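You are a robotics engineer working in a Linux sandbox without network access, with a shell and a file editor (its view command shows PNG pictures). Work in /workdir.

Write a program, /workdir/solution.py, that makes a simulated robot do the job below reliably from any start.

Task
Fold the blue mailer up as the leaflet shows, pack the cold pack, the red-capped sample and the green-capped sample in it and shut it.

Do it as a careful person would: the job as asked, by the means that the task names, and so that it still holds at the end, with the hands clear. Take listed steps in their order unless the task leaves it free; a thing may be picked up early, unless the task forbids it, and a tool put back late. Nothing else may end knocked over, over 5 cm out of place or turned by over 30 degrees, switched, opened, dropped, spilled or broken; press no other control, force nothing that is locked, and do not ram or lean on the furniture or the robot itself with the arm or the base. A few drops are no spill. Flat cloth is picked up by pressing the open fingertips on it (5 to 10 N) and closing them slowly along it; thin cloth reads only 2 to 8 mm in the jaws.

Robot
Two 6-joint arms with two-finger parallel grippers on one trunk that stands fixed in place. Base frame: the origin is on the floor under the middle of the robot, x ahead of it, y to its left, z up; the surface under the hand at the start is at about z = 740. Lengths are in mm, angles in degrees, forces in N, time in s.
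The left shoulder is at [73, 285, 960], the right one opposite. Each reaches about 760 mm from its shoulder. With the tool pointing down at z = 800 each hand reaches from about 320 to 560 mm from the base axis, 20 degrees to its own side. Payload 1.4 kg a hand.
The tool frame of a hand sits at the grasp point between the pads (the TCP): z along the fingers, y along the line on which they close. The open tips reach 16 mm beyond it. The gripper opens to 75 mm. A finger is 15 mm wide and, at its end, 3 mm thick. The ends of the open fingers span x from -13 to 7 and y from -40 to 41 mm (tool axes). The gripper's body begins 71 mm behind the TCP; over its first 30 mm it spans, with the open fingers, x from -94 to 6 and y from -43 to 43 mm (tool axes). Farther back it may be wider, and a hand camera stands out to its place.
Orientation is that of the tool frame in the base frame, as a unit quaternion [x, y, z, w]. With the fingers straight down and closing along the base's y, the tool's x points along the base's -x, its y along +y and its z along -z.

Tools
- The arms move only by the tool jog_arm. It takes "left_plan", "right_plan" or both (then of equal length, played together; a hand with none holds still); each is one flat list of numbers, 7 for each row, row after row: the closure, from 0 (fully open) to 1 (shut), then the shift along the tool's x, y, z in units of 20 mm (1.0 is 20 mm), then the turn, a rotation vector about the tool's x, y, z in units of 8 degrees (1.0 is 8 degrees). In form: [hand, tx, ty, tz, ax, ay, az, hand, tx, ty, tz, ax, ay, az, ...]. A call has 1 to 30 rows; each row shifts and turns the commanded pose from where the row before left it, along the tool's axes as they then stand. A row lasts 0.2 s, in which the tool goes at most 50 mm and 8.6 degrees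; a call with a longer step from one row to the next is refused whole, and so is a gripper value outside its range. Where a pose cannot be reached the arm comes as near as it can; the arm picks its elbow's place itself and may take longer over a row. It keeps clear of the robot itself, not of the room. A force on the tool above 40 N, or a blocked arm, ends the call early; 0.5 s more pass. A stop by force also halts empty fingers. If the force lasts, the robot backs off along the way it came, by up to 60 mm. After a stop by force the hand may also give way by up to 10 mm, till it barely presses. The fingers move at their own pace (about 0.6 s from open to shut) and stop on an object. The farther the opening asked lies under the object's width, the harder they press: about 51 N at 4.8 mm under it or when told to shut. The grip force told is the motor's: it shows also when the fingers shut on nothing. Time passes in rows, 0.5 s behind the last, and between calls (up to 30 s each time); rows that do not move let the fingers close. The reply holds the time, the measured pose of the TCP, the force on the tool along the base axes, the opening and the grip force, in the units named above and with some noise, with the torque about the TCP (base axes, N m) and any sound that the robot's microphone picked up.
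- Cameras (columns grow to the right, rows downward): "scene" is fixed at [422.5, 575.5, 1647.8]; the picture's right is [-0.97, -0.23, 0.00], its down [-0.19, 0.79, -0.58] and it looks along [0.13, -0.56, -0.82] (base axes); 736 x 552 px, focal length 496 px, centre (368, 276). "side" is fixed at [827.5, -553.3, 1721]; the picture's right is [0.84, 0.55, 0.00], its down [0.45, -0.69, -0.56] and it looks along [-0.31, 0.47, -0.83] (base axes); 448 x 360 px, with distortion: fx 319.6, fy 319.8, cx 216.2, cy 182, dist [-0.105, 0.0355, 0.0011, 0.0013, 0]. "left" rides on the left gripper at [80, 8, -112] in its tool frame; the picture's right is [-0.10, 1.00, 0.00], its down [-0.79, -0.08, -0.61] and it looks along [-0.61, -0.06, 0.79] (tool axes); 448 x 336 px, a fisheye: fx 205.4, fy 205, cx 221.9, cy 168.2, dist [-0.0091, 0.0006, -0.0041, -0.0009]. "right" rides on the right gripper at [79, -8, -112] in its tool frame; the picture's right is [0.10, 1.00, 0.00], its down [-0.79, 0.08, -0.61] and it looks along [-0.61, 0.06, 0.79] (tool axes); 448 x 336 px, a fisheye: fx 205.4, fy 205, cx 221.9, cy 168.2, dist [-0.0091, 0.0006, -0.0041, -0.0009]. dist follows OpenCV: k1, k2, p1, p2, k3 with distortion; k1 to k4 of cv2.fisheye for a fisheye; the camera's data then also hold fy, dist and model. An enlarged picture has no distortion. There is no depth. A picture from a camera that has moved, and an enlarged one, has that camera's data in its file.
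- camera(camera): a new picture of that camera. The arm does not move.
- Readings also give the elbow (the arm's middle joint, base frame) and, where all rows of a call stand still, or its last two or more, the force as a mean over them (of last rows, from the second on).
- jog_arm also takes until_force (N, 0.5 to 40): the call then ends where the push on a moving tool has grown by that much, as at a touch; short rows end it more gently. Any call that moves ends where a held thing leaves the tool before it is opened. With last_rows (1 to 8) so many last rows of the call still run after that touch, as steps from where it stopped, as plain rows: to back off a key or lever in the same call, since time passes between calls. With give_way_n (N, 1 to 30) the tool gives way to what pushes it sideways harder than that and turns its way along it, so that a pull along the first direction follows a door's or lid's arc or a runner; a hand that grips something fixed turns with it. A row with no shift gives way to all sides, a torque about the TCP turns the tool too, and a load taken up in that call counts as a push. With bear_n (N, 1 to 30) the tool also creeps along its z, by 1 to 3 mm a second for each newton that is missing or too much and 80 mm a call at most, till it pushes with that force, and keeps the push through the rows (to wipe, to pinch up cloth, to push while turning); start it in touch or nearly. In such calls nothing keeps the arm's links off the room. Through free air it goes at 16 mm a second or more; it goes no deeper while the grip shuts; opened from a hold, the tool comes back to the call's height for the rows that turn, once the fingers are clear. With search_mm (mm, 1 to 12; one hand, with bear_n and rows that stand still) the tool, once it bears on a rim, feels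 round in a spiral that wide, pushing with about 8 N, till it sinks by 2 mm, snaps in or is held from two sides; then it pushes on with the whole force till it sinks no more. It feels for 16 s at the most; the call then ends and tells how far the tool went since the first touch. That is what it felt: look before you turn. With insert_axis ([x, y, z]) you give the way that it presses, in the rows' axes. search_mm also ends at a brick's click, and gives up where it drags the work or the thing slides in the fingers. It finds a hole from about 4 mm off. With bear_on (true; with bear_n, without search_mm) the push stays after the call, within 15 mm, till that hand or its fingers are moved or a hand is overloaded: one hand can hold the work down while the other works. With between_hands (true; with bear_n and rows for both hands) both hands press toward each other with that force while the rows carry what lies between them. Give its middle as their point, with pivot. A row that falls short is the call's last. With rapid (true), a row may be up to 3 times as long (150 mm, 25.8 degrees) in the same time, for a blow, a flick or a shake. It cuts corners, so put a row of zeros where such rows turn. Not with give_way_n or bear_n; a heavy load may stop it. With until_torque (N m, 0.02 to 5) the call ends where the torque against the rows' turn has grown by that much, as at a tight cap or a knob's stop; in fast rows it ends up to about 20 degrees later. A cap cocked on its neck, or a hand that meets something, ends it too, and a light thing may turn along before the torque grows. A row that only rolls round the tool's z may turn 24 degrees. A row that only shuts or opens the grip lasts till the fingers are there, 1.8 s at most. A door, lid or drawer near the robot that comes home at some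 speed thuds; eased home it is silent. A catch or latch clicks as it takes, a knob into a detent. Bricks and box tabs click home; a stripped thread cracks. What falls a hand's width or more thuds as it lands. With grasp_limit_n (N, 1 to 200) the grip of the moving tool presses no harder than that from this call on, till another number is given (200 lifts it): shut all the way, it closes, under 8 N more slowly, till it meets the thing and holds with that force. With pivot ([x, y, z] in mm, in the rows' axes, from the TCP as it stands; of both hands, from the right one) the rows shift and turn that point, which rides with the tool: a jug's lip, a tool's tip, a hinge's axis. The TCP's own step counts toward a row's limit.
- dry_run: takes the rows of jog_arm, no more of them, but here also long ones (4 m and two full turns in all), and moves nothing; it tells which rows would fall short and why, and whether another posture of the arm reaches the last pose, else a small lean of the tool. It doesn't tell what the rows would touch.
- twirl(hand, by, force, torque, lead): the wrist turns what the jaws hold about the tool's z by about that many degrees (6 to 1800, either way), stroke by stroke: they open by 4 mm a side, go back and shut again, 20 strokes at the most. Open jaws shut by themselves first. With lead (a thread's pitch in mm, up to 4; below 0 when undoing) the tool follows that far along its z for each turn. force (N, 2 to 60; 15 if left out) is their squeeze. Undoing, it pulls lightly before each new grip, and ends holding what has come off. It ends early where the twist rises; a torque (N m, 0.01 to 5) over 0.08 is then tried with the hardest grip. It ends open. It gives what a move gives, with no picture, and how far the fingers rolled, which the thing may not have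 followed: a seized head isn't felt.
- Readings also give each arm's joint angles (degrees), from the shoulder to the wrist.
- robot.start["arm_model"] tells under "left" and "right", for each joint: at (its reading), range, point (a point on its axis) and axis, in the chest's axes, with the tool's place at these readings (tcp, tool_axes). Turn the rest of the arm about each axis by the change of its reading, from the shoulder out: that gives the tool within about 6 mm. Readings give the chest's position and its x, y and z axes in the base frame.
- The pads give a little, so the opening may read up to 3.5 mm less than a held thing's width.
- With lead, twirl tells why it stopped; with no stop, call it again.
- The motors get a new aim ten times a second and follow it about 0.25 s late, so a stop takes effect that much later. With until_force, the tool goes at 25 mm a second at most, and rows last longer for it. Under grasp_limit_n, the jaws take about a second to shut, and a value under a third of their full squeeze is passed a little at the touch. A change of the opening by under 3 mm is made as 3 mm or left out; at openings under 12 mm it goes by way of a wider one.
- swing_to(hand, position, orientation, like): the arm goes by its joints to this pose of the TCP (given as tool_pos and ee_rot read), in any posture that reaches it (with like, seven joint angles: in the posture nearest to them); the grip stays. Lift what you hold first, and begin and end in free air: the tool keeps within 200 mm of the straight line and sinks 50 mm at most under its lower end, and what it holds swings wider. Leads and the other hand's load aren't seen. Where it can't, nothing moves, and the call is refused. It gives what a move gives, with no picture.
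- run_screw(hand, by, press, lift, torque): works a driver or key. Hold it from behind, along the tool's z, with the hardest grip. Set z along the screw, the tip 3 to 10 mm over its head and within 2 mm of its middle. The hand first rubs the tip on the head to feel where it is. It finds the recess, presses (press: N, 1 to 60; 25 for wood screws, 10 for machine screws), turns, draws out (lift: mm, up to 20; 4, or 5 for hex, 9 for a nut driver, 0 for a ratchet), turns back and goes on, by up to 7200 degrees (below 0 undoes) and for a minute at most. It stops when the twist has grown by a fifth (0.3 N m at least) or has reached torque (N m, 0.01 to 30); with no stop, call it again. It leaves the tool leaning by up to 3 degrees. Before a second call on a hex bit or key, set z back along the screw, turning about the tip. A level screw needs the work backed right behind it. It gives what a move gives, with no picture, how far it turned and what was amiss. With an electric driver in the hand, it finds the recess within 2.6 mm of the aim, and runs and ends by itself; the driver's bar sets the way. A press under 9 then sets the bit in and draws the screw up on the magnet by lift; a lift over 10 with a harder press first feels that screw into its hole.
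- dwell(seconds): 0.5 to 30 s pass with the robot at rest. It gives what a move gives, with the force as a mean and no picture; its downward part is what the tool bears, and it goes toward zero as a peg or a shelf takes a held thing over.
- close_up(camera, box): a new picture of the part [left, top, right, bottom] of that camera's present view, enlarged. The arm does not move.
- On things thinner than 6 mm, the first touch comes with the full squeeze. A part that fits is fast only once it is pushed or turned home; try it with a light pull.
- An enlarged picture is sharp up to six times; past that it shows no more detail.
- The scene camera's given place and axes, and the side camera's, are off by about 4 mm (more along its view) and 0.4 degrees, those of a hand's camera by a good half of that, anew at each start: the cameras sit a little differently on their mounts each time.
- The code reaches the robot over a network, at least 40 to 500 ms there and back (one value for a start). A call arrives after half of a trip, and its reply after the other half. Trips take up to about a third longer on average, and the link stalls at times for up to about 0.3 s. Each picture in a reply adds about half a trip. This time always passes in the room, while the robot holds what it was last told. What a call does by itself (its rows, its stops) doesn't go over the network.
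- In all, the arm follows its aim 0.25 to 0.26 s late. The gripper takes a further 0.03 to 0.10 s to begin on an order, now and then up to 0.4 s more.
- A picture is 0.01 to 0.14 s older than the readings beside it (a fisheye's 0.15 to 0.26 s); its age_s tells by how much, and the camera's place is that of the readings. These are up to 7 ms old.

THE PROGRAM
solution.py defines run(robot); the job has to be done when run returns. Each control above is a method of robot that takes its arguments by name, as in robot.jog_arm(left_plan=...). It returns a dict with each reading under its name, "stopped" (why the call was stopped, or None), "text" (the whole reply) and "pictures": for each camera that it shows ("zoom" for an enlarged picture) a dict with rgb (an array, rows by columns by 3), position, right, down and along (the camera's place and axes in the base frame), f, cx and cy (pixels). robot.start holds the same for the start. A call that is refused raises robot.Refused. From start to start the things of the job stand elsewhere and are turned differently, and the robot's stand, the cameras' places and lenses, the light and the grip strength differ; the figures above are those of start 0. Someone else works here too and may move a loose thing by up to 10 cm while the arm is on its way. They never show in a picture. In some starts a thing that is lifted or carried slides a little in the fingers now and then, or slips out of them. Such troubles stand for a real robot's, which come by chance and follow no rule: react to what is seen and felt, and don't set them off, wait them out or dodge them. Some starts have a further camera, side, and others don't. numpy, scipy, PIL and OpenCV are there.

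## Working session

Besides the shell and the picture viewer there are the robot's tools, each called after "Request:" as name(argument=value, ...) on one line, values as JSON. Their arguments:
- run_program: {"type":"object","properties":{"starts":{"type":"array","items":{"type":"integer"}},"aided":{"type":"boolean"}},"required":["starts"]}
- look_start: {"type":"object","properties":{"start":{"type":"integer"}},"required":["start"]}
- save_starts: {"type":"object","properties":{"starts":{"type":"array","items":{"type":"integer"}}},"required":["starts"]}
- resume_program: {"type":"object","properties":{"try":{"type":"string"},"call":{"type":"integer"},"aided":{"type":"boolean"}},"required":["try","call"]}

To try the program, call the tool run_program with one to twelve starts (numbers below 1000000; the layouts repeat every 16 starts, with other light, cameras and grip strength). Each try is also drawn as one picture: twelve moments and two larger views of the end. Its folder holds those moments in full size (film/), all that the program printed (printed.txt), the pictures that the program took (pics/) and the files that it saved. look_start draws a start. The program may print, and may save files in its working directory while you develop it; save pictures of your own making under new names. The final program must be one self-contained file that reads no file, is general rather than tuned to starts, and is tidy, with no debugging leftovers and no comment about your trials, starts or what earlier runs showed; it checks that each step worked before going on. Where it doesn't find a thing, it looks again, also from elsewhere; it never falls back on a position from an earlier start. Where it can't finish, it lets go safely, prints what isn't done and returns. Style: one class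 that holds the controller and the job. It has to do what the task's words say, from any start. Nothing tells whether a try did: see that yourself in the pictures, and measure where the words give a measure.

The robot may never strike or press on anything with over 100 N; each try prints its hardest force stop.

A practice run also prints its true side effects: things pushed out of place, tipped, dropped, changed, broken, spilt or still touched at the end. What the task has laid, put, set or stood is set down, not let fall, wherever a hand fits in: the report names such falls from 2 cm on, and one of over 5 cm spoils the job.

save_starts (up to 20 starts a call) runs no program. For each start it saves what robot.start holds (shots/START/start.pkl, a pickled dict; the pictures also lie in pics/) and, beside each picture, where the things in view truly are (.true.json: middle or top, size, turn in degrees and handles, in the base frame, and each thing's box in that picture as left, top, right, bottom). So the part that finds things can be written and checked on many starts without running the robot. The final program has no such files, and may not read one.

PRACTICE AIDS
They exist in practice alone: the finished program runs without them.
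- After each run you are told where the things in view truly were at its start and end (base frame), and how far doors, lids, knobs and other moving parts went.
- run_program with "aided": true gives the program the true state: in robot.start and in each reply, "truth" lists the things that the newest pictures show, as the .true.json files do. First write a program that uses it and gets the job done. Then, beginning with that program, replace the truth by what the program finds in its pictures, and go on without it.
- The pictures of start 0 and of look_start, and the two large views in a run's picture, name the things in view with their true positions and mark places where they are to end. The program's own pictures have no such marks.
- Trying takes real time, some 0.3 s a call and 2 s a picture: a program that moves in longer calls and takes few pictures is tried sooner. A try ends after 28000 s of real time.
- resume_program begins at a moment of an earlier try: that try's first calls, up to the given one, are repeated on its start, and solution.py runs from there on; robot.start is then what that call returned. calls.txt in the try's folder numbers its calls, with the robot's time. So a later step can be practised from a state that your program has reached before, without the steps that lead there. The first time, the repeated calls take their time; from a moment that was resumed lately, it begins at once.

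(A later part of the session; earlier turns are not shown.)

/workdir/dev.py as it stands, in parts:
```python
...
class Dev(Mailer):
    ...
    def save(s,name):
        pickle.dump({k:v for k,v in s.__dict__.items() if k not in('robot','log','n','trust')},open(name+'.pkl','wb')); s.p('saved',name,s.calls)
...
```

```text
truly, at the start (base frame, mm): blue mailer middle [438.0, 99.0, 741.0], turned -90.0 degrees; cold pack middle [470.0, 573.0, 748.0], turned 3.0 degrees; blue mailer inside top [442.0, 99.0, 743.0], turned -90.0 degrees; red-capped sample middle [392.0, -251.0, 748.0], turned -91.0 degrees; green-capped sample middle [560.0, -270.0, 748.0], turned -56.0 degrees; blue mailer front wall middle [340.0, 99.0, 741.0], turned to 0.0 degrees (shut 90.0, open 0.0); blue mailer left front ear middle [341.0, 221.0, 741.0], turned to -0.0 degrees (shut 90.0, open 0.0); blue mailer right front ear middle [341.0, -24.0, 741.0], turned to -0.0 degrees (shut 90.0, open 0.0); blue mailer left outer wall middle [438.0, 234.0, 741.0], turned to 0.0 degrees (shut 90.0, open 0.0); blue mailer right wall top middle [438.0, -76.0, 741.0], turned to 0.0 degrees (shut 90.0, open 0.0); blue mailer right inner wall middle [438.0, -116.0, 741.0], turned to 0.0 degrees (shut 90.0, open 0.0); blue mailer right outer wall middle [438.0, -36.0, 741.0], turned to 0.0 degrees (shut 90.0, open 0.0); blue mailer left wall top middle [438.0, 273.0, 741.0], turned to 0.0 degrees (shut 90.0, open 0.0); blue mailer left inner wall middle [438.0, 313.0, 741.0], turned to 0.0 degrees (shut 90.0, open 0.0); blue mailer back wall middle [536.0, 99.0, 741.0], turned to -0.0 degrees (shut 90.0, open 0.0); blue mailer left back ear middle [534.0, 221.0, 741.0], turned to 0.0 degrees (shut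 90.0, open 0.0)
truly, at the end (base frame, mm): blue mailer middle [452.0, -16.0, 741.0], turned -90.0 degrees; cold pack middle [451.0, 37.0, 751.0], turned 0.0 degrees; blue mailer inside top [456.0, -16.0, 743.0], turned -90.0 degrees; green-capped sample middle [451.0, -23.0, 751.0], turned 2.0 degrees; blue mailer right wall top middle [453.0, -111.0, 815.0], turned to 86.9 degrees (shut 90.0, open 0.0); blue mailer left wall top middle [452.0, 79.0, 814.0], turned to 92.1 degrees (shut 90.0, open 0.0); blue mailer right outer wall middle [453.0, -115.0, 778.0], turned to 89.7 degrees (shut 90.0, open 0.0); blue mailer left outer wall middle [452.0, 82.0, 778.0], turned to 89.7 degrees (shut 90.0, open 0.0); blue mailer left front ear middle [417.0, 79.0, 777.0], turned to 89.6 degrees (shut 90.0, open 0.0); blue mailer right inner wall middle [453.0, -108.0, 779.0], turned to 93.4 degrees (shut 90.0, open 0.0); blue mailer right front ear middle [419.0, -111.0, 777.0], turned to 89.6 degrees (shut 90.0, open 0.0); blue mailer right lid wing middle [455.0, -104.0, 785.0], turned to 88.3 degrees (shut 90.0, open 0.0); blue mailer left inner wall middle [452.0, 76.0, 778.0], turned to 88.2 degrees (shut 90.0, open 0.0); blue mailer right back ear middle [487.0, -111.0, 776.0], turned to 89.6 degrees (shut 90.0, open 0.0); blue mailer left lid wing middle [453.0, 72.0, 785.0], turned to 88.3 degrees (shut 90.0, open 0.0); blue mailer left back ear middle [485.0, 79.0, 776.0], turned to 89.6 degrees (shut 90.0, open 0.0)
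truly, parts that move: blue mailer front wall turns from 90 (shut) to 0 (open) degrees: 0 at the start, 0 to 144.8 on the way, 89.4 at the end; blue mailer left front ear turns from 90 (shut) to 0 (open) degrees: -0 at the start, -25.3 to 157.2 on the way, 89.6 at the end; blue mailer right front ear turns from 90 (shut) to 0 (open) degrees: -0 at the start, -22.6 to 158.6 on the way, 89.6 at the end; blue mailer left outer wall turns from 90 (shut) to 0 (open) degrees: 0 at the start, 0 to 90.3 on the way, 89.7 at the end; blue mailer right wall top turns from 90 (shut) to 0 (open) degrees: 0 at the start, -0.6 to 91.5 on the way, 86.9 at the end; blue mailer right inner wall turns from 90 (shut) to 0 (open) degrees: 0 at the start, -0.5 to 135.9 on the way, 93.4 at the end; blue mailer right outer wall turns from 90 (shut) to 0 (open) degrees: 0 at the start, 0 to 90.4 on the way, 89.7 at the end; blue mailer left wall top turns from 90 (shut) to 0 (open) degrees: 0 at the start, 0 to 99.6 on the way, 92.1 at the end
The mailer is folded, packed and shut.

start 309: the program ran to its end; ended at 975 s after 486 calls; force stops 0; side effects: none; picture: runs/120_start309/film.png
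truly, at the start (base frame, mm): blue mailer middle [388.0, -52.0, 741.0], turned -95.0 degrees; cold pack middle [427.0, 362.0, 748.0], turned -68.0 degrees; blue mailer inside top [392.0, -52.0, 743.0], turned -95.0 degrees; red-capped sample middle [342.0, -449.0, 748.0], turned -66.0 degrees; green-capped sample middle [481.0, -410.0, 748.0], turned -57.0 degrees; blue mailer right inner wall middle [368.0, -265.0, 741.0], turned to 0.0 degrees (shut 90.0, open 0.0); blue mailer right wall top middle [372.0, -226.0, 741.0], turned to 0.0 degrees (shut 90.0, open 0.0); blue mailer right front ear middle [280.0, -165.0, 741.0], turned to -0.0 degrees (shut 90.0, open 0.0); blue mailer right outer wall middle [375.0, -186.0, 741.0], turned to 0.0 degrees (shut 90.0, open 0.0); blue mailer right back ear middle [473.0, -183.0, 741.0], turned to 0.0 degrees (shut 90.0, open 0.0); blue mailer front wall middle [291.0, -43.0, 741.0], turned to 0.0 degrees (shut 90.0, open 0.0); blue mailer back wall middle [486.0, -61.0, 741.0], turned to -0.0 degrees (shut 90.0, open 0.0); blue mailer left inner wall middle [408.0, 161.0, 741.0], turned to 0.0 degrees (shut 90.0, open 0.0); blue mailer right lid wing middle [571.0, -184.0, 741.0], turned to 0.0 degrees (shut 90.0, open 0.0); blue mailer left wall top middle [404.0, 122.0, 741.0], turned to 0.0 degrees (shut 90.0, open 0.0); blue mailer left front ear middle [303.0, 79.0, 741.0], turned to -0.0 degrees (shut 90.0, open 0.0)
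truly, at the end (base frame, mm): blue mailer middle [455.0, -13.0, 741.0], turned -85.0 degrees; cold pack middle [451.0, 41.0, 751.0], turned 5.0 degrees; blue mailer inside top [459.0, -13.0, 743.0], turned -85.0 degrees; red-capped sample middle [459.0, -69.0, 751.0], turned 7.0 degrees; green-capped sample middle [453.0, -16.0, 751.0], turned 5.0 degrees; blue mailer left wall top middle [447.0, 81.0, 815.0], turned to 87.9 degrees (shut 90.0, open 0.0); blue mailer right wall top middle [464.0, -108.0, 815.0], turned to 90.3 degrees (shut 90.0, open 0.0); blue mailer left outer wall middle [446.0, 85.0, 778.0], turned to 89.7 degrees (shut 90.0, open 0.0); blue mailer right outer wall middle [465.0, -111.0, 778.0], turned to 89.6 degrees (shut 90.0, open 0.0); blue mailer left back ear middle [480.0, 84.0, 776.0], turned to 89.6 degrees (shut 90.0, open 0.0); blue mailer left inner wall middle [447.0, 78.0, 779.0], turned to 92.5 degrees (shut 90.0, open 0.0); blue mailer left lid wing middle [449.0, 74.0, 785.0], turned to 88.2 degrees (shut 90.0, open 0.0); blue mailer right inner wall middle [464.0, -104.0, 778.0], turned to 89.2 degrees (shut 90.0, open 0.0); blue mailer left front ear middle [413.0, 78.0, 777.0], turned to 89.6 degrees (shut 90.0, open 0.0); blue mailer lid middle [456.0, -13.0, 812.0], turned to 91.5 degrees (shut 90.0, open 0.0); blue mailer front wall middle [394.0, -19.0, 778.0], turned to 89.4 degrees (shut 90.0, open 0.0)
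truly, parts that move: blue mailer right inner wall turns from 90 (shut) to 0 (open) degrees: 0 at the start, -3.4 to 103.7 on the way, 89.2 at the end; blue mailer right wall top turns from 90 (shut) to 0 (open) degrees: 0 at the start, -0.5 to 99.3 on the way, 90.3 at the end; blue mailer right front ear turns from 90 (shut) to 0 (open) degrees: -0 at the start, -21.2 to 159.8 on the way, 89.5 at the end; blue mailer right outer wall turns from 90 (shut) to 0 (open) degrees: 0 at the start, 0 to 90.3 on the way, 89.6 at the end; blue mailer right back ear turns from 90 (shut) to 0 (open) degrees: 0 at the start, 0 to 156.7 on the way, 89.6 at the end; blue mailer front wall turns from 90 (shut) to 0 (open) degrees: 0 at the start, 0 to 143.1 on the way, 89.4 at the end; blue mailer back wall turns from 90 (shut) to 0 (open) degrees: -0 at the start, -0 to 91.1 on the way, 90.7 at the end; blue mailer left inner wall turns from 90 (shut) to 0 (open) degrees: 0 at the start, -1.3 to 136.2 on the way, 92.5 at the end
The mailer is folded, packed and shut.

start 310: the program ran to its end; ended at 1088 s after 473 calls; force stops 0; side effects: none; picture: runs/120_start310/film.png
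truly, at the start (base frame, mm): blue mailer middle [399.0, 61.0, 741.0], turned -90.0 degrees; cold pack middle [406.0, 515.0, 748.0], turned 102.0 degrees; blue mailer inside top [403.0, 61.0, 743.0], turned -90.0 degrees; red-capped sample middle [334.0, -289.0, 748.0], turned -31.0 degrees; green-capped sample middle [502.0, -273.0, 748.0], turned -165.0 degrees; blue mailer left front ear middle [302.0, 184.0, 741.0], turned to -0.0 degrees (shut 90.0, open 0.0); blue mailer right front ear middle [302.0, -62.0, 741.0], turned to -0.0 degrees (shut 90.0, open 0.0); blue mailer front wall middle [301.0, 61.0, 741.0], turned to 0.0 degrees (shut 90.0, open 0.0); blue mailer left outer wall middle [399.0, 196.0, 741.0], turned to 0.0 degrees (shut 90.0, open 0.0); blue mailer left wall top middle [399.0, 236.0, 741.0], turned to 0.0 degrees (shut 90.0, open 0.0); blue mailer right wall top middle [399.0, -114.0, 741.0], turned to 0.0 degrees (shut 90.0, open 0.0); blue mailer right outer wall middle [399.0, -74.0, 741.0], turned to 0.0 degrees (shut 90.0, open 0.0); blue mailer right inner wall middle [399.0, -153.0, 741.0], turned to 0.0 degrees (shut 90.0, open 0.0); blue mailer left inner wall middle [399.0, 275.0, 741.0], turned to 0.0 degrees (shut 90.0, open 0.0); blue mailer left back ear middle [496.0, 184.0, 741.0], turned to 0.0 degrees (shut 90.0, open 0.0); blue mailer back wall middle [497.0, 61.0, 741.0], turned to -0.0 degrees (shut 90.0, open 0.0)
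truly, at the end (base frame, mm): blue mailer middle [446.0, -31.0, 741.0], turned -92.0 degrees; cold pack middle [449.0, 23.0, 751.0], turned -3.0 degrees; blue mailer inside top [450.0, -32.0, 743.0], turned -92.0 degrees; red-capped sample middle [449.0, -93.0, 751.0], turned -1.0 degrees; green-capped sample middle [444.0, -37.0, 751.0], turned 179.0 degrees; blue mailer right wall top middle [442.0, -127.0, 815.0], turned to 86.6 degrees (shut 90.0, open 0.0); blue mailer left wall top middle [450.0, 64.0, 814.0], turned to 92.4 degrees (shut 90.0, open 0.0); blue mailer right outer wall middle [442.0, -130.0, 778.0], turned to 89.6 degrees (shut 90.0, open 0.0); blue mailer left outer wall middle [450.0, 67.0, 778.0], turned to 89.6 degrees (shut 90.0, open 0.0); blue mailer left front ear middle [416.0, 65.0, 777.0], turned to 89.5 degrees (shut 90.0, open 0.0); blue mailer right inner wall middle [442.0, -123.0, 779.0], turned to 93.1 degrees (shut 90.0, open 0.0); blue mailer right front ear middle [408.0, -125.0, 777.0], turned to 89.6 degrees (shut 90.0, open 0.0); blue mailer right lid wing middle [444.0, -119.0, 785.0], turned to 88.8 degrees (shut 90.0, open 0.0); blue mailer right back ear middle [475.0, -128.0, 776.0], turned to 89.6 degrees (shut 90.0, open 0.0); blue mailer left inner wall middle [450.0, 60.0, 778.0], turned to 87.0 degrees (shut 90.0, open 0.0); blue mailer left lid wing middle [452.0, 56.0, 785.0], turned to 89.2 degrees (shut 90.0, open 0.0)
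truly, parts that move: blue mailer left front ear turns from 90 (shut) to 0 (open) degrees: -0 at the start, -23.6 to 157.6 on the way, 89.5 at the end; blue mailer right front ear turns from 90 (shut) to 0 (open) degrees: -0 at the start, -20.8 to 163 on the way, 89.6 at the end; blue mailer front wall turns from 90 (shut) to 0 (open) degrees: 0 at the start, 0 to 144.1 on the way, 89.4 at the end; blue mailer left outer wall turns from 90 (shut) to 0 (open) degrees: 0 at the start, 0 to 90.3 on the way, 89.6 at the end; blue mailer left wall top turns from 90 (shut) to 0 (open) degrees: 0 at the start, -0.5 to 99.5 on the way, 92.4 at the end; blue mailer right wall top turns from 90 (shut) to 0 (open) degrees: 0 at the start, 0 to 90.8 on the way, 86.6 at the end; blue mailer right outer wall turns from 90 (shut) to 0 (open) degrees: 0 at the start, 0 to 90.4 on the way, 89.6 at the end; blue mailer right inner wall turns from 90 (shut) to 0 (open) degrees: 0 at the start, -0.6 to 134.4 on the way, 93.1 at the end
The mailer is folded, packed and shut.

start 311: the program ran to its end; ended at 1079 s after 474 calls; force stops 0; side effects: none; picture: runs/120_start311/film.png
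truly, at the start (base frame, mm): blue mailer middle [435.0, 43.0, 741.0], turned -95.0 degrees; cold pack middle [458.0, 461.0, 748.0], turned 115.0 degrees; blue mailer inside top [439.0, 43.0, 743.0], turned -95.0 degrees; red-capped sample middle [387.0, -273.0, 748.0], turned 33.0 degrees; green-capped sample middle [514.0, -320.0, 748.0], turned -168.0 degrees; blue mailer left inner wall middle [452.0, 256.0, 741.0], turned to 0.0 degrees (shut 90.0, open 0.0); blue mailer left front ear middle [348.0, 173.0, 741.0], turned to -0.0 degrees (shut 90.0, open 0.0); blue mailer left wall top middle [449.0, 217.0, 741.0], turned to 0.0 degrees (shut 90.0, open 0.0); blue mailer right inner wall middle [417.0, -170.0, 741.0], turned to 0.0 degrees (shut 90.0, open 0.0); blue mailer left outer wall middle [445.0, 178.0, 741.0], turned to 0.0 degrees (shut 90.0, open 0.0)
truly, at the end (base frame, mm): blue mailer middle [456.0, -17.0, 741.0], turned -91.0 degrees; cold pack middle [456.0, 37.0, 751.0], turned 179.0 degrees; blue mailer inside top [460.0, -17.0, 743.0], turned -91.0 degrees; red-capped sample middle [459.0, -71.0, 751.0], turned -1.0 degrees; green-capped sample middle [453.0, -22.0, 751.0], turned 179.0 degrees; blue mailer right wall top middle [454.0, -112.0, 815.0], turned to 87.2 degrees (shut 90.0, open 0.0); blue mailer left wall top middle [457.0, 79.0, 814.0], turned to 91.3 degrees (shut 90.0, open 0.0); blue mailer right outer wall middle [454.0, -115.0, 778.0], turned to 89.7 degrees (shut 90.0, open 0.0); blue mailer left outer wall middle [457.0, 82.0, 778.0], turned to 89.6 degrees (shut 90.0, open 0.0); blue mailer right inner wall middle [454.0, -108.0, 779.0], turned to 92.8 degrees (shut 90.0, open 0.0); blue mailer right back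 ear middle [488.0, -112.0, 776.0], turned to 89.6 degrees (shut 90.0, open 0.0); blue mailer right lid wing middle [456.0, -104.0, 785.0], turned to 88.6 degrees (shut 90.0, open 0.0); blue mailer left front ear middle [423.0, 79.0, 777.0], turned to 89.5 degrees (shut 90.0, open 0.0); blue mailer right front ear middle [420.0, -111.0, 777.0], turned to 89.6 degrees (shut 90.0, open 0.0); blue mailer left inner wall middle [457.0, 75.0, 778.0], turned to 88.2 degrees (shut 90.0, open 0.0); blue mailer left lid wing middle [459.0, 71.0, 785.0], turned to 89.2 degrees (shut 90.0, open 0.0)
truly, parts that move: blue mailer left inner wall turns from 90 (shut) to 0 (open) degrees: 0 at the start, -4.4 to 100 on the way, 88.2 at the end; blue mailer left front ear turns from 90 (shut) to 0 (open) degrees: -0 at the start, -27.9 to 155.8 on the way, 89.5 at the end; blue mailer left wall top turns from 90 (shut) to 0 (open) degrees: 0 at the start, 0 to 99.6 on the way, 91.3 at the end; blue mailer right inner wall turns from 90 (shut) to 0 (open) degrees: 0 at the start, -3.3 to 133.6 on the way, 92.8 at the end; blue mailer left outer wall turns from 90 (shut) to 0 (open) degrees: 0 at the start, 0 to 90.3 on the way, 89.6 at the end; blue mailer right wall top turns from 90 (shut) to 0 (open) degrees: 0 at the start, 0 to 91.7 on the way, 87.2 at the end; blue mailer right outer wall turns from 90 (shut) to 0 (open) degrees: 0 at the start, 0 to 90.3 on the way, 89.7 at the end; blue mailer right back ear turns from 90 (shut) to 0 (open) degrees: 0 at the start, 0 to 154.4 on the way, 89.6 at the end
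The mailer is folded, packed and shut.
```

View /workdir/runs/120_start300/film.png

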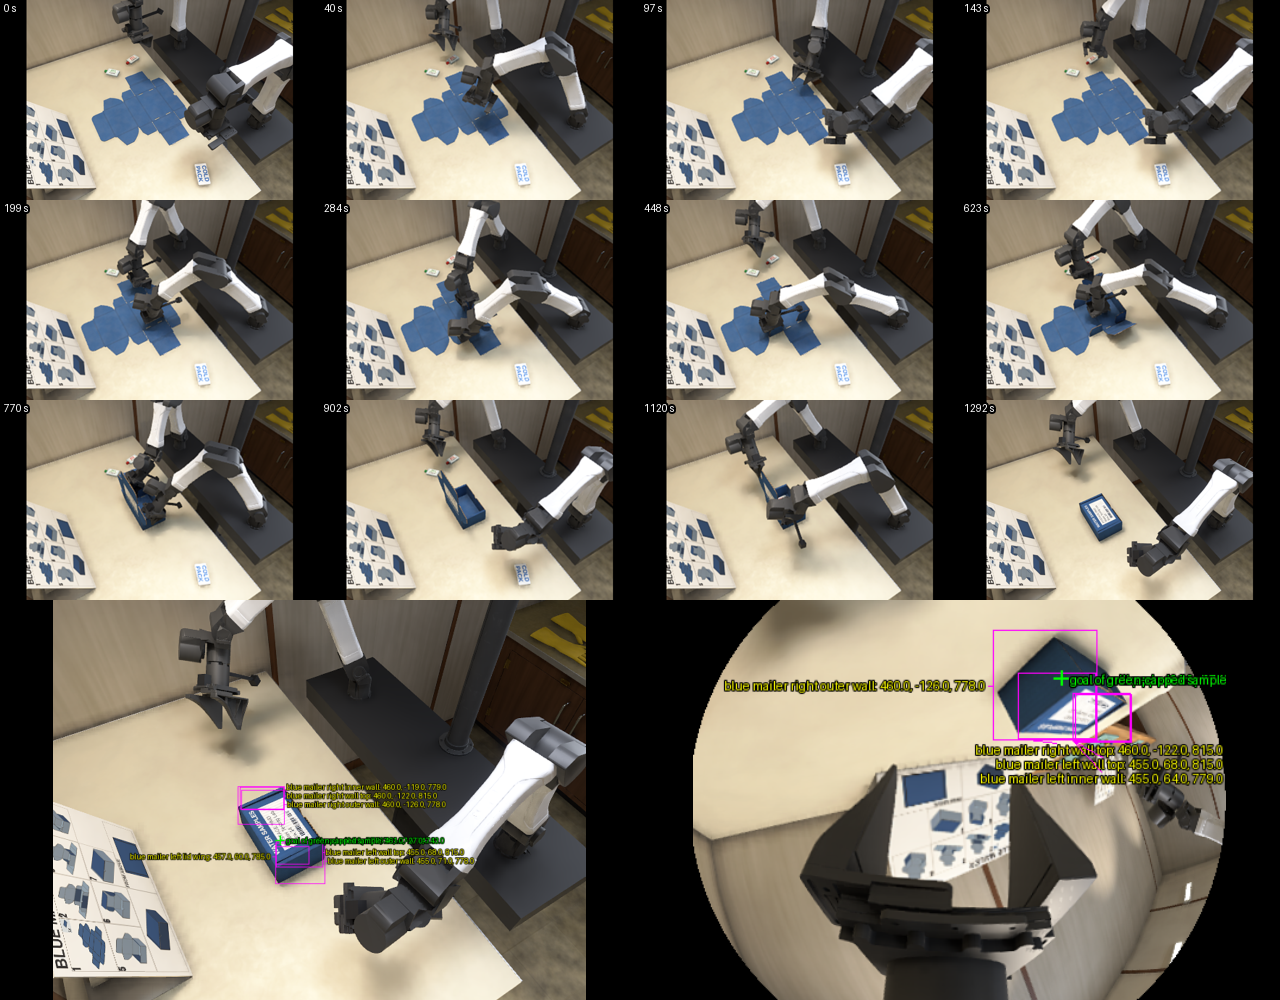

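```bash
cd /workdir && ls runs/120_start300 runs/120_start300/film | head -40; ls runs/120_start300/pics | tail -5; cat mont.py; python3 -c "
from PIL import Image
print(Image.open('runs/120_start300/film.png').size)"; cp mailer.py v2_mailer.py
```

```text
runs/120_start300:
calls.txt
film
film.png
pics
printed.txt
solution.py

runs/120_start300/film:
00_0s.png
01_40s.png
02_97s.png
03_143s.png
04_199s.png
05_284s.png
06_448s.png
07_623s.png
08_770s.png
09_902s.png
10_1120s.png
11_1292s.png
560_right.png
580_left.json
580_left.png
581_right.json
581_right.png
import sys
from PIL import Image
def mont(files,cols=3,w=None,out='/tmp/a.png',gain=1):
    ims=[Image.open(f).convert('RGB') for f in files]
    w=w or min(736,1500//cols); h=w*3//4
    W=Image.new('RGB',(w*cols,h*((len(ims)+cols-1)//cols)))
    from PIL import ImageDraw
    for i,im in enumerate(ims):
        im=im.resize((w,h),Image.LANCZOS)
        if gain!=1: im=im.point(lambda v:int(255*(v/255)**(1/gain)))
        ImageDraw.Draw(im).text((3,3),files[i].split('/')[-1][:-4],fill=(255,255,0))
        W.paste(im,((i%cols)*w,(i//cols)*h))
    W.save(out)
if __name__=='__main__':
    mont(sys.argv[3:],int(sys.argv[1]),gain=float(sys.argv[2]))
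(1280, 1000)
```

```bash
cd /workdir && cat > ends.py <<'E'
import sys,glob,json,numpy as np
from PIL import Image,ImageDraw
runs=sorted(glob.glob('runs/'+sys.argv[1]))
W=Image.new('RGB',(1500,250*((len(runs)+1)//2)))
for i,r in enumerate(runs):
    tiles=[]
    for f in (sorted(glob.glob(r+'/film/*.png'))[-1],sorted(glob.glob(r+'/pics/*_left.png'))[-1],sorted(glob.glob(r+'/pics/*_right.png'))[-1]):
        im=Image.open(f).convert('RGB'); a=np.asarray(im).astype(float)
        import cv2
        m=(np.log((a[...,2]+5)/(a[...,0]+5))>.45).astype(np.uint8)
        m=cv2.morphologyEx(m,cv2.MORPH_OPEN,np.ones((3,3)))
        if 'film' not in f: m[200:]=0
        n,l,st,c=cv2.connectedComponentsWithStats(cv2.dilate(m,np.ones((7,7))))
        k=1+st[1:,4].argmax(); x,y,w,h=st[k,:4]; s=max(w,h)*.62; cx,cy=x+w/2,y+h/2
        t=im.crop((int(cx-s),int(cy-s),int(cx+s),int(cy+s))).resize((250,250),Image.LANCZOS).point(lambda v:int(255*(v/255)**(1/1.6)))
        tiles.append(t)
    ImageDraw.Draw(tiles[0]).text((3,3),r.split('/')[-1],fill=(255,0,0))
    for j,t in enumerate(tiles): W.paste(t,((i%2)*750+j*250,(i//2)*250))
W.save('/tmp/a.png')
E
python3 ends.py '120_*'; cat runs/120_*/printed.txt; grep -h -i -E "thud|left the|slid|dropp" runs/120_*/calls.txt | head; head -3 runs/120_start300/calls.txt | cut -c1-300
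```

```text
The mailer is folded, packed and shut.
The mailer is folded, packed and shut.
The mailer is folded, packed and shut.
The mailer is folded, packed and shut.
The mailer is folded, packed and shut.
The mailer is folded, packed and shut.
The mailer is folded, packed and shut.
The mailer is folded, packed and shut.
The mailer is folded, packed and shut.
The mailer is folded, packed and shut.
The mailer is folded, packed and shut.
The mailer is folded, packed and shut.
1 1.0 s swing_to
2 2.2 s swing_to
3 2.7 s camera
```

View /tmp/a.png

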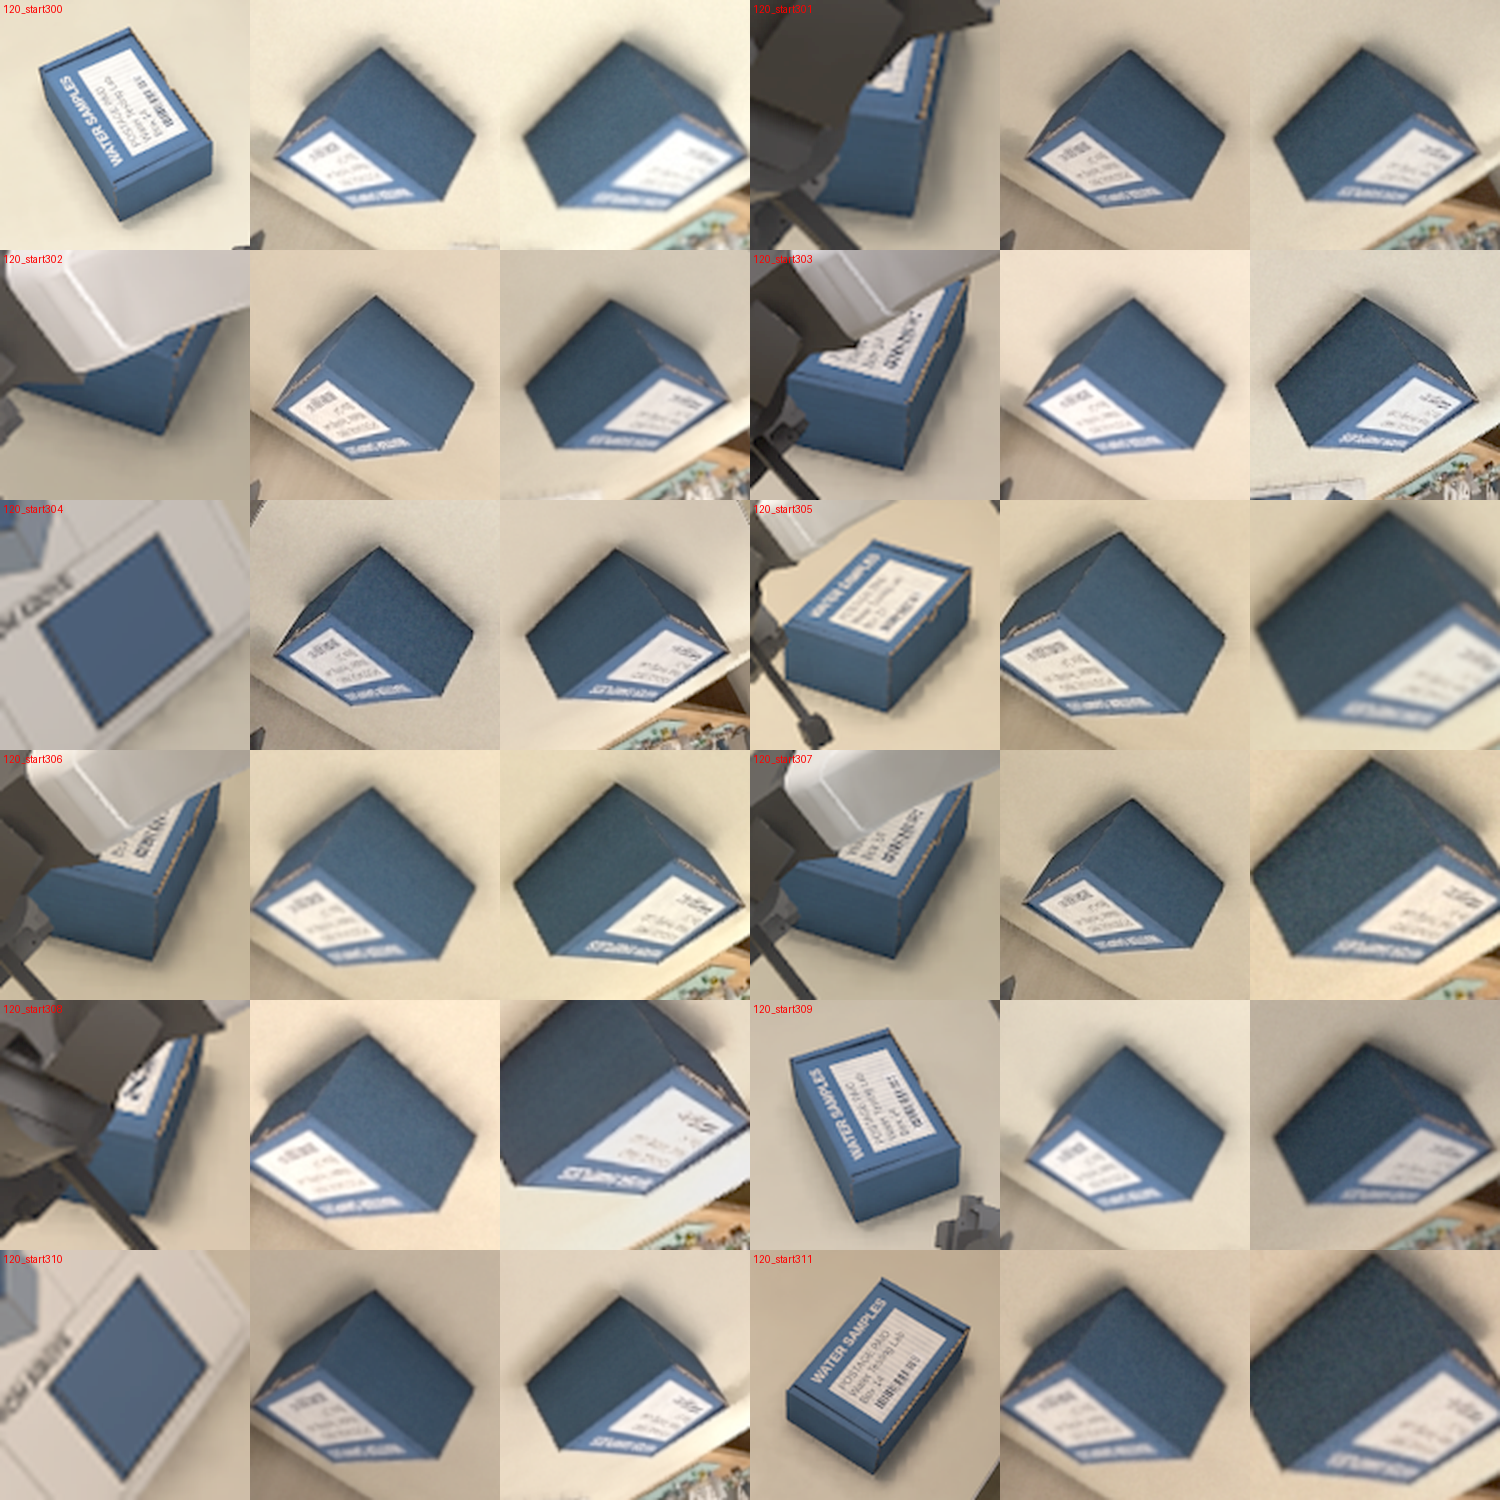

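```bash
cd /workdir && cat > inbox.py <<'E'
import sys,glob,re
from PIL import Image,ImageDraw
runs=sorted(glob.glob('runs/'+sys.argv[1]))
W=Image.new('RGB',(4*375,281*((len(runs)+3)//4)))
for i,r in enumerate(runs):
    fs=sorted(glob.glob(r+'/pics/*.png')); names=[(int(f.split('/')[-1][:3]),f.split('_')[-1][:-4],f) for f in fs]
    have={(n,c) for n,c,_ in names}
    single=[(n,c,f) for n,c,f in names if c in('left','right') and not((c=='right' and (n-1,'left') in have) or (c=='left' and (n+1,'right') in have))]
    late=[(n,c[0]) for n,c,_ in single if n>250]
    print(r,late)
    im=Image.open(single[-1][2]).convert('RGB').crop((74,0,374,225)).resize((375,281),Image.LANCZOS).point(lambda v:int(255*(v/255)**(1/1.5)))
    ImageDraw.Draw(im).text((3,3),r.split('/')[-1],fill=(255,0,0))
    W.paste(im,((i%4)*375,(i//4)*281))
W.save('/tmp/a.png')
E
python3 inbox.py '120_*'
```

```text
runs/120_start300 [(418, 'l'), (420, 'l'), (440, 'l'), (445, 'r'), (447, 'r'), (458, 'r'), (461, 'r'), (479, 'r'), (483, 'r'), (485, 'r'), (504, 'r')]
runs/120_start301 [(379, 'l'), (381, 'l'), (401, 'l'), (407, 'r'), (409, 'r'), (427, 'r'), (431, 'r'), (434, 'r'), (452, 'r')]
runs/120_start302 [(399, 'l'), (401, 'l'), (421, 'l'), (426, 'r'), (428, 'r'), (430, 'r'), (450, 'r'), (454, 'r'), (456, 'r'), (475, 'r')]
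runs/120_start303 [(381, 'l'), (383, 'l'), (403, 'l'), (408, 'r'), (410, 'r'), (429, 'r'), (433, 'r'), (435, 'r'), (454, 'r')]
runs/120_start304 [(391, 'l'), (393, 'l'), (413, 'l'), (418, 'r'), (420, 'r'), (439, 'r'), (443, 'r'), (445, 'r'), (465, 'r')]
runs/120_start305 [(382, 'l'), (384, 'l'), (404, 'l'), (409, 'r'), (413, 'r'), (433, 'r'), (437, 'r'), (440, 'r'), (442, 'r'), (460, 'r')]
runs/120_start306 [(393, 'l'), (395, 'l'), (413, 'l'), (415, 'l'), (417, 'r'), (419, 'r'), (421, 'r'), (423, 'r'), (425, 'r'), (427, 'r'), (431, 'r'), (433, 'r'), (443, 'r'), (446, 'r'), (464, 'r'), (468, 'r'), (470, 'r'), (489, 'r')]
runs/120_start307 [(382, 'l'), (384, 'l'), (404, 'l'), (409, 'r'), (411, 'r'), (430, 'r'), (434, 'r'), (437, 'r'), (456, 'r')]
runs/120_start308 [(397, 'l'), (399, 'l'), (418, 'l'), (423, 'r'), (425, 'r'), (445, 'r'), (449, 'r'), (451, 'r'), (471, 'r')]
runs/120_start309 [(389, 'l'), (392, 'l'), (411, 'l'), (417, 'r'), (419, 'r'), (437, 'r'), (442, 'r'), (444, 'r'), (462, 'r')]
runs/120_start310 [(376, 'l'), (379, 'l'), (399, 'l'), (404, 'r'), (407, 'r'), (426, 'r'), (431, 'r'), (433, 'r'), (451, 'r')]
runs/120_start311 [(379, 'l'), (381, 'l'), (400, 'l'), (402, 'l'), (404, 'r'), (406, 'r'), (408, 'r'), (428, 'r'), (432, 'r'), (434, 'r'), (452, 'r'), (499, 'l'), (501, 'r')]
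```

View /tmp/a.png

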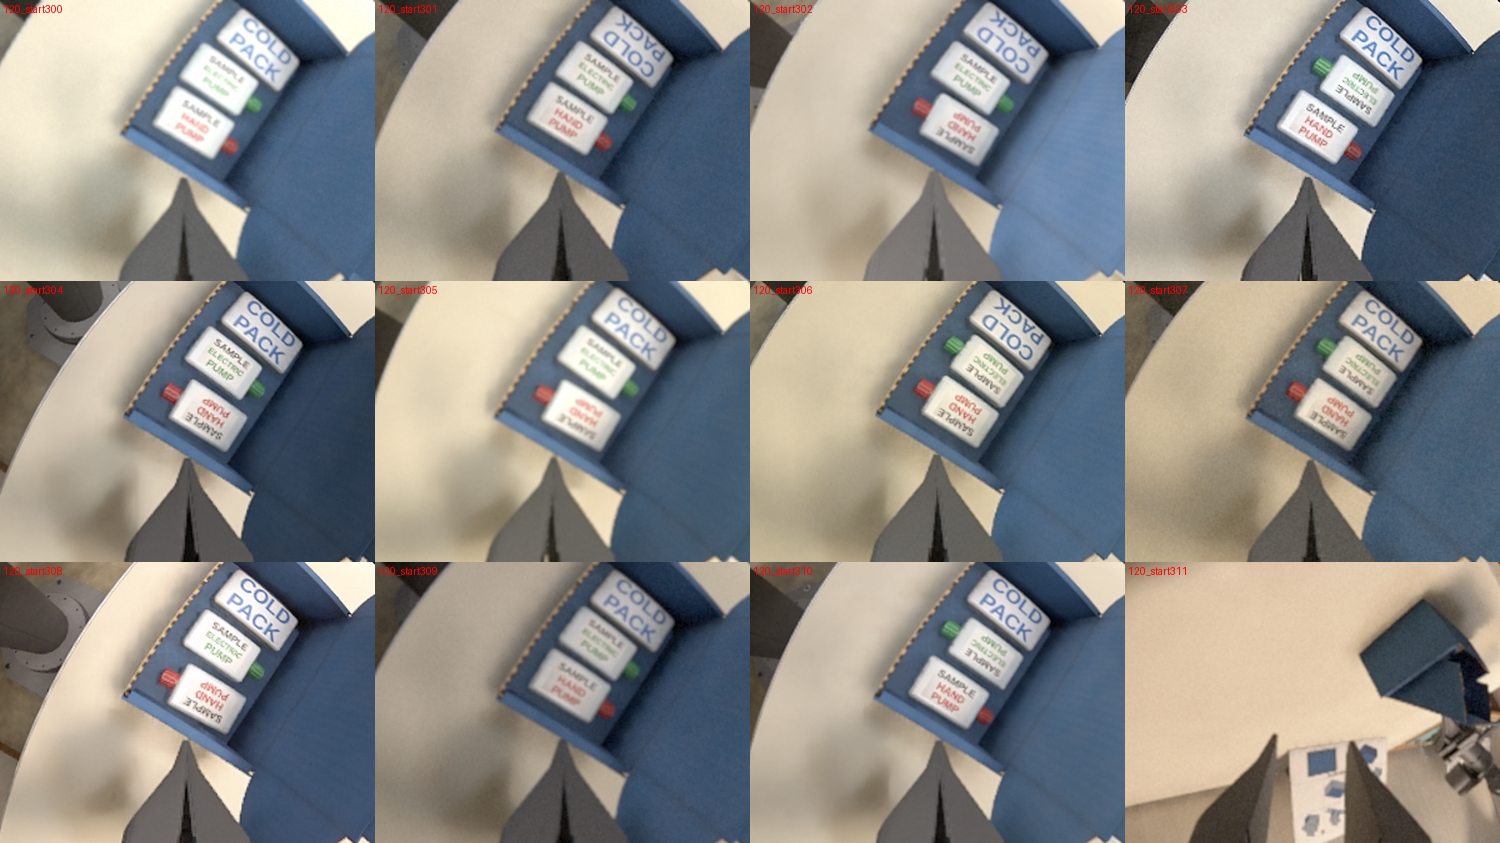

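```bash
cd /workdir && ls runs/120_start306/pics/*.png | sed 's/.*\///;s/.png//' | tr '\n' ' ' | grep -o "39[0-9]_.*49[0-9]_[a-z]*"; echo; python3 mont.py 4 1.2 runs/120_start300/pics/{445,447,458,461}_right.png runs/120_start306/pics/{413_left,415_left,417_right,419_right,421_right,423_right,425_right,427_right,431_right,433_right,443_right,446_right}.png; grep -v -E "^[0-9]+ [0-9.]+ s [a-z_]+$" runs/120_*/calls.txt | head -20
```

```text
390_right 393_left 395_left 402_left 403_right 413_left 415_left 417_right 419_right 421_right 423_right 425_right 427_right 428_left 429_right 431_right 433_right 440_left 441_right 443_right 446_right 453_left 454_right 464_right 465_left 466_right 468_right 470_right 478_left 479_right 489_right 491_left 492_right 495_left 496_right
```

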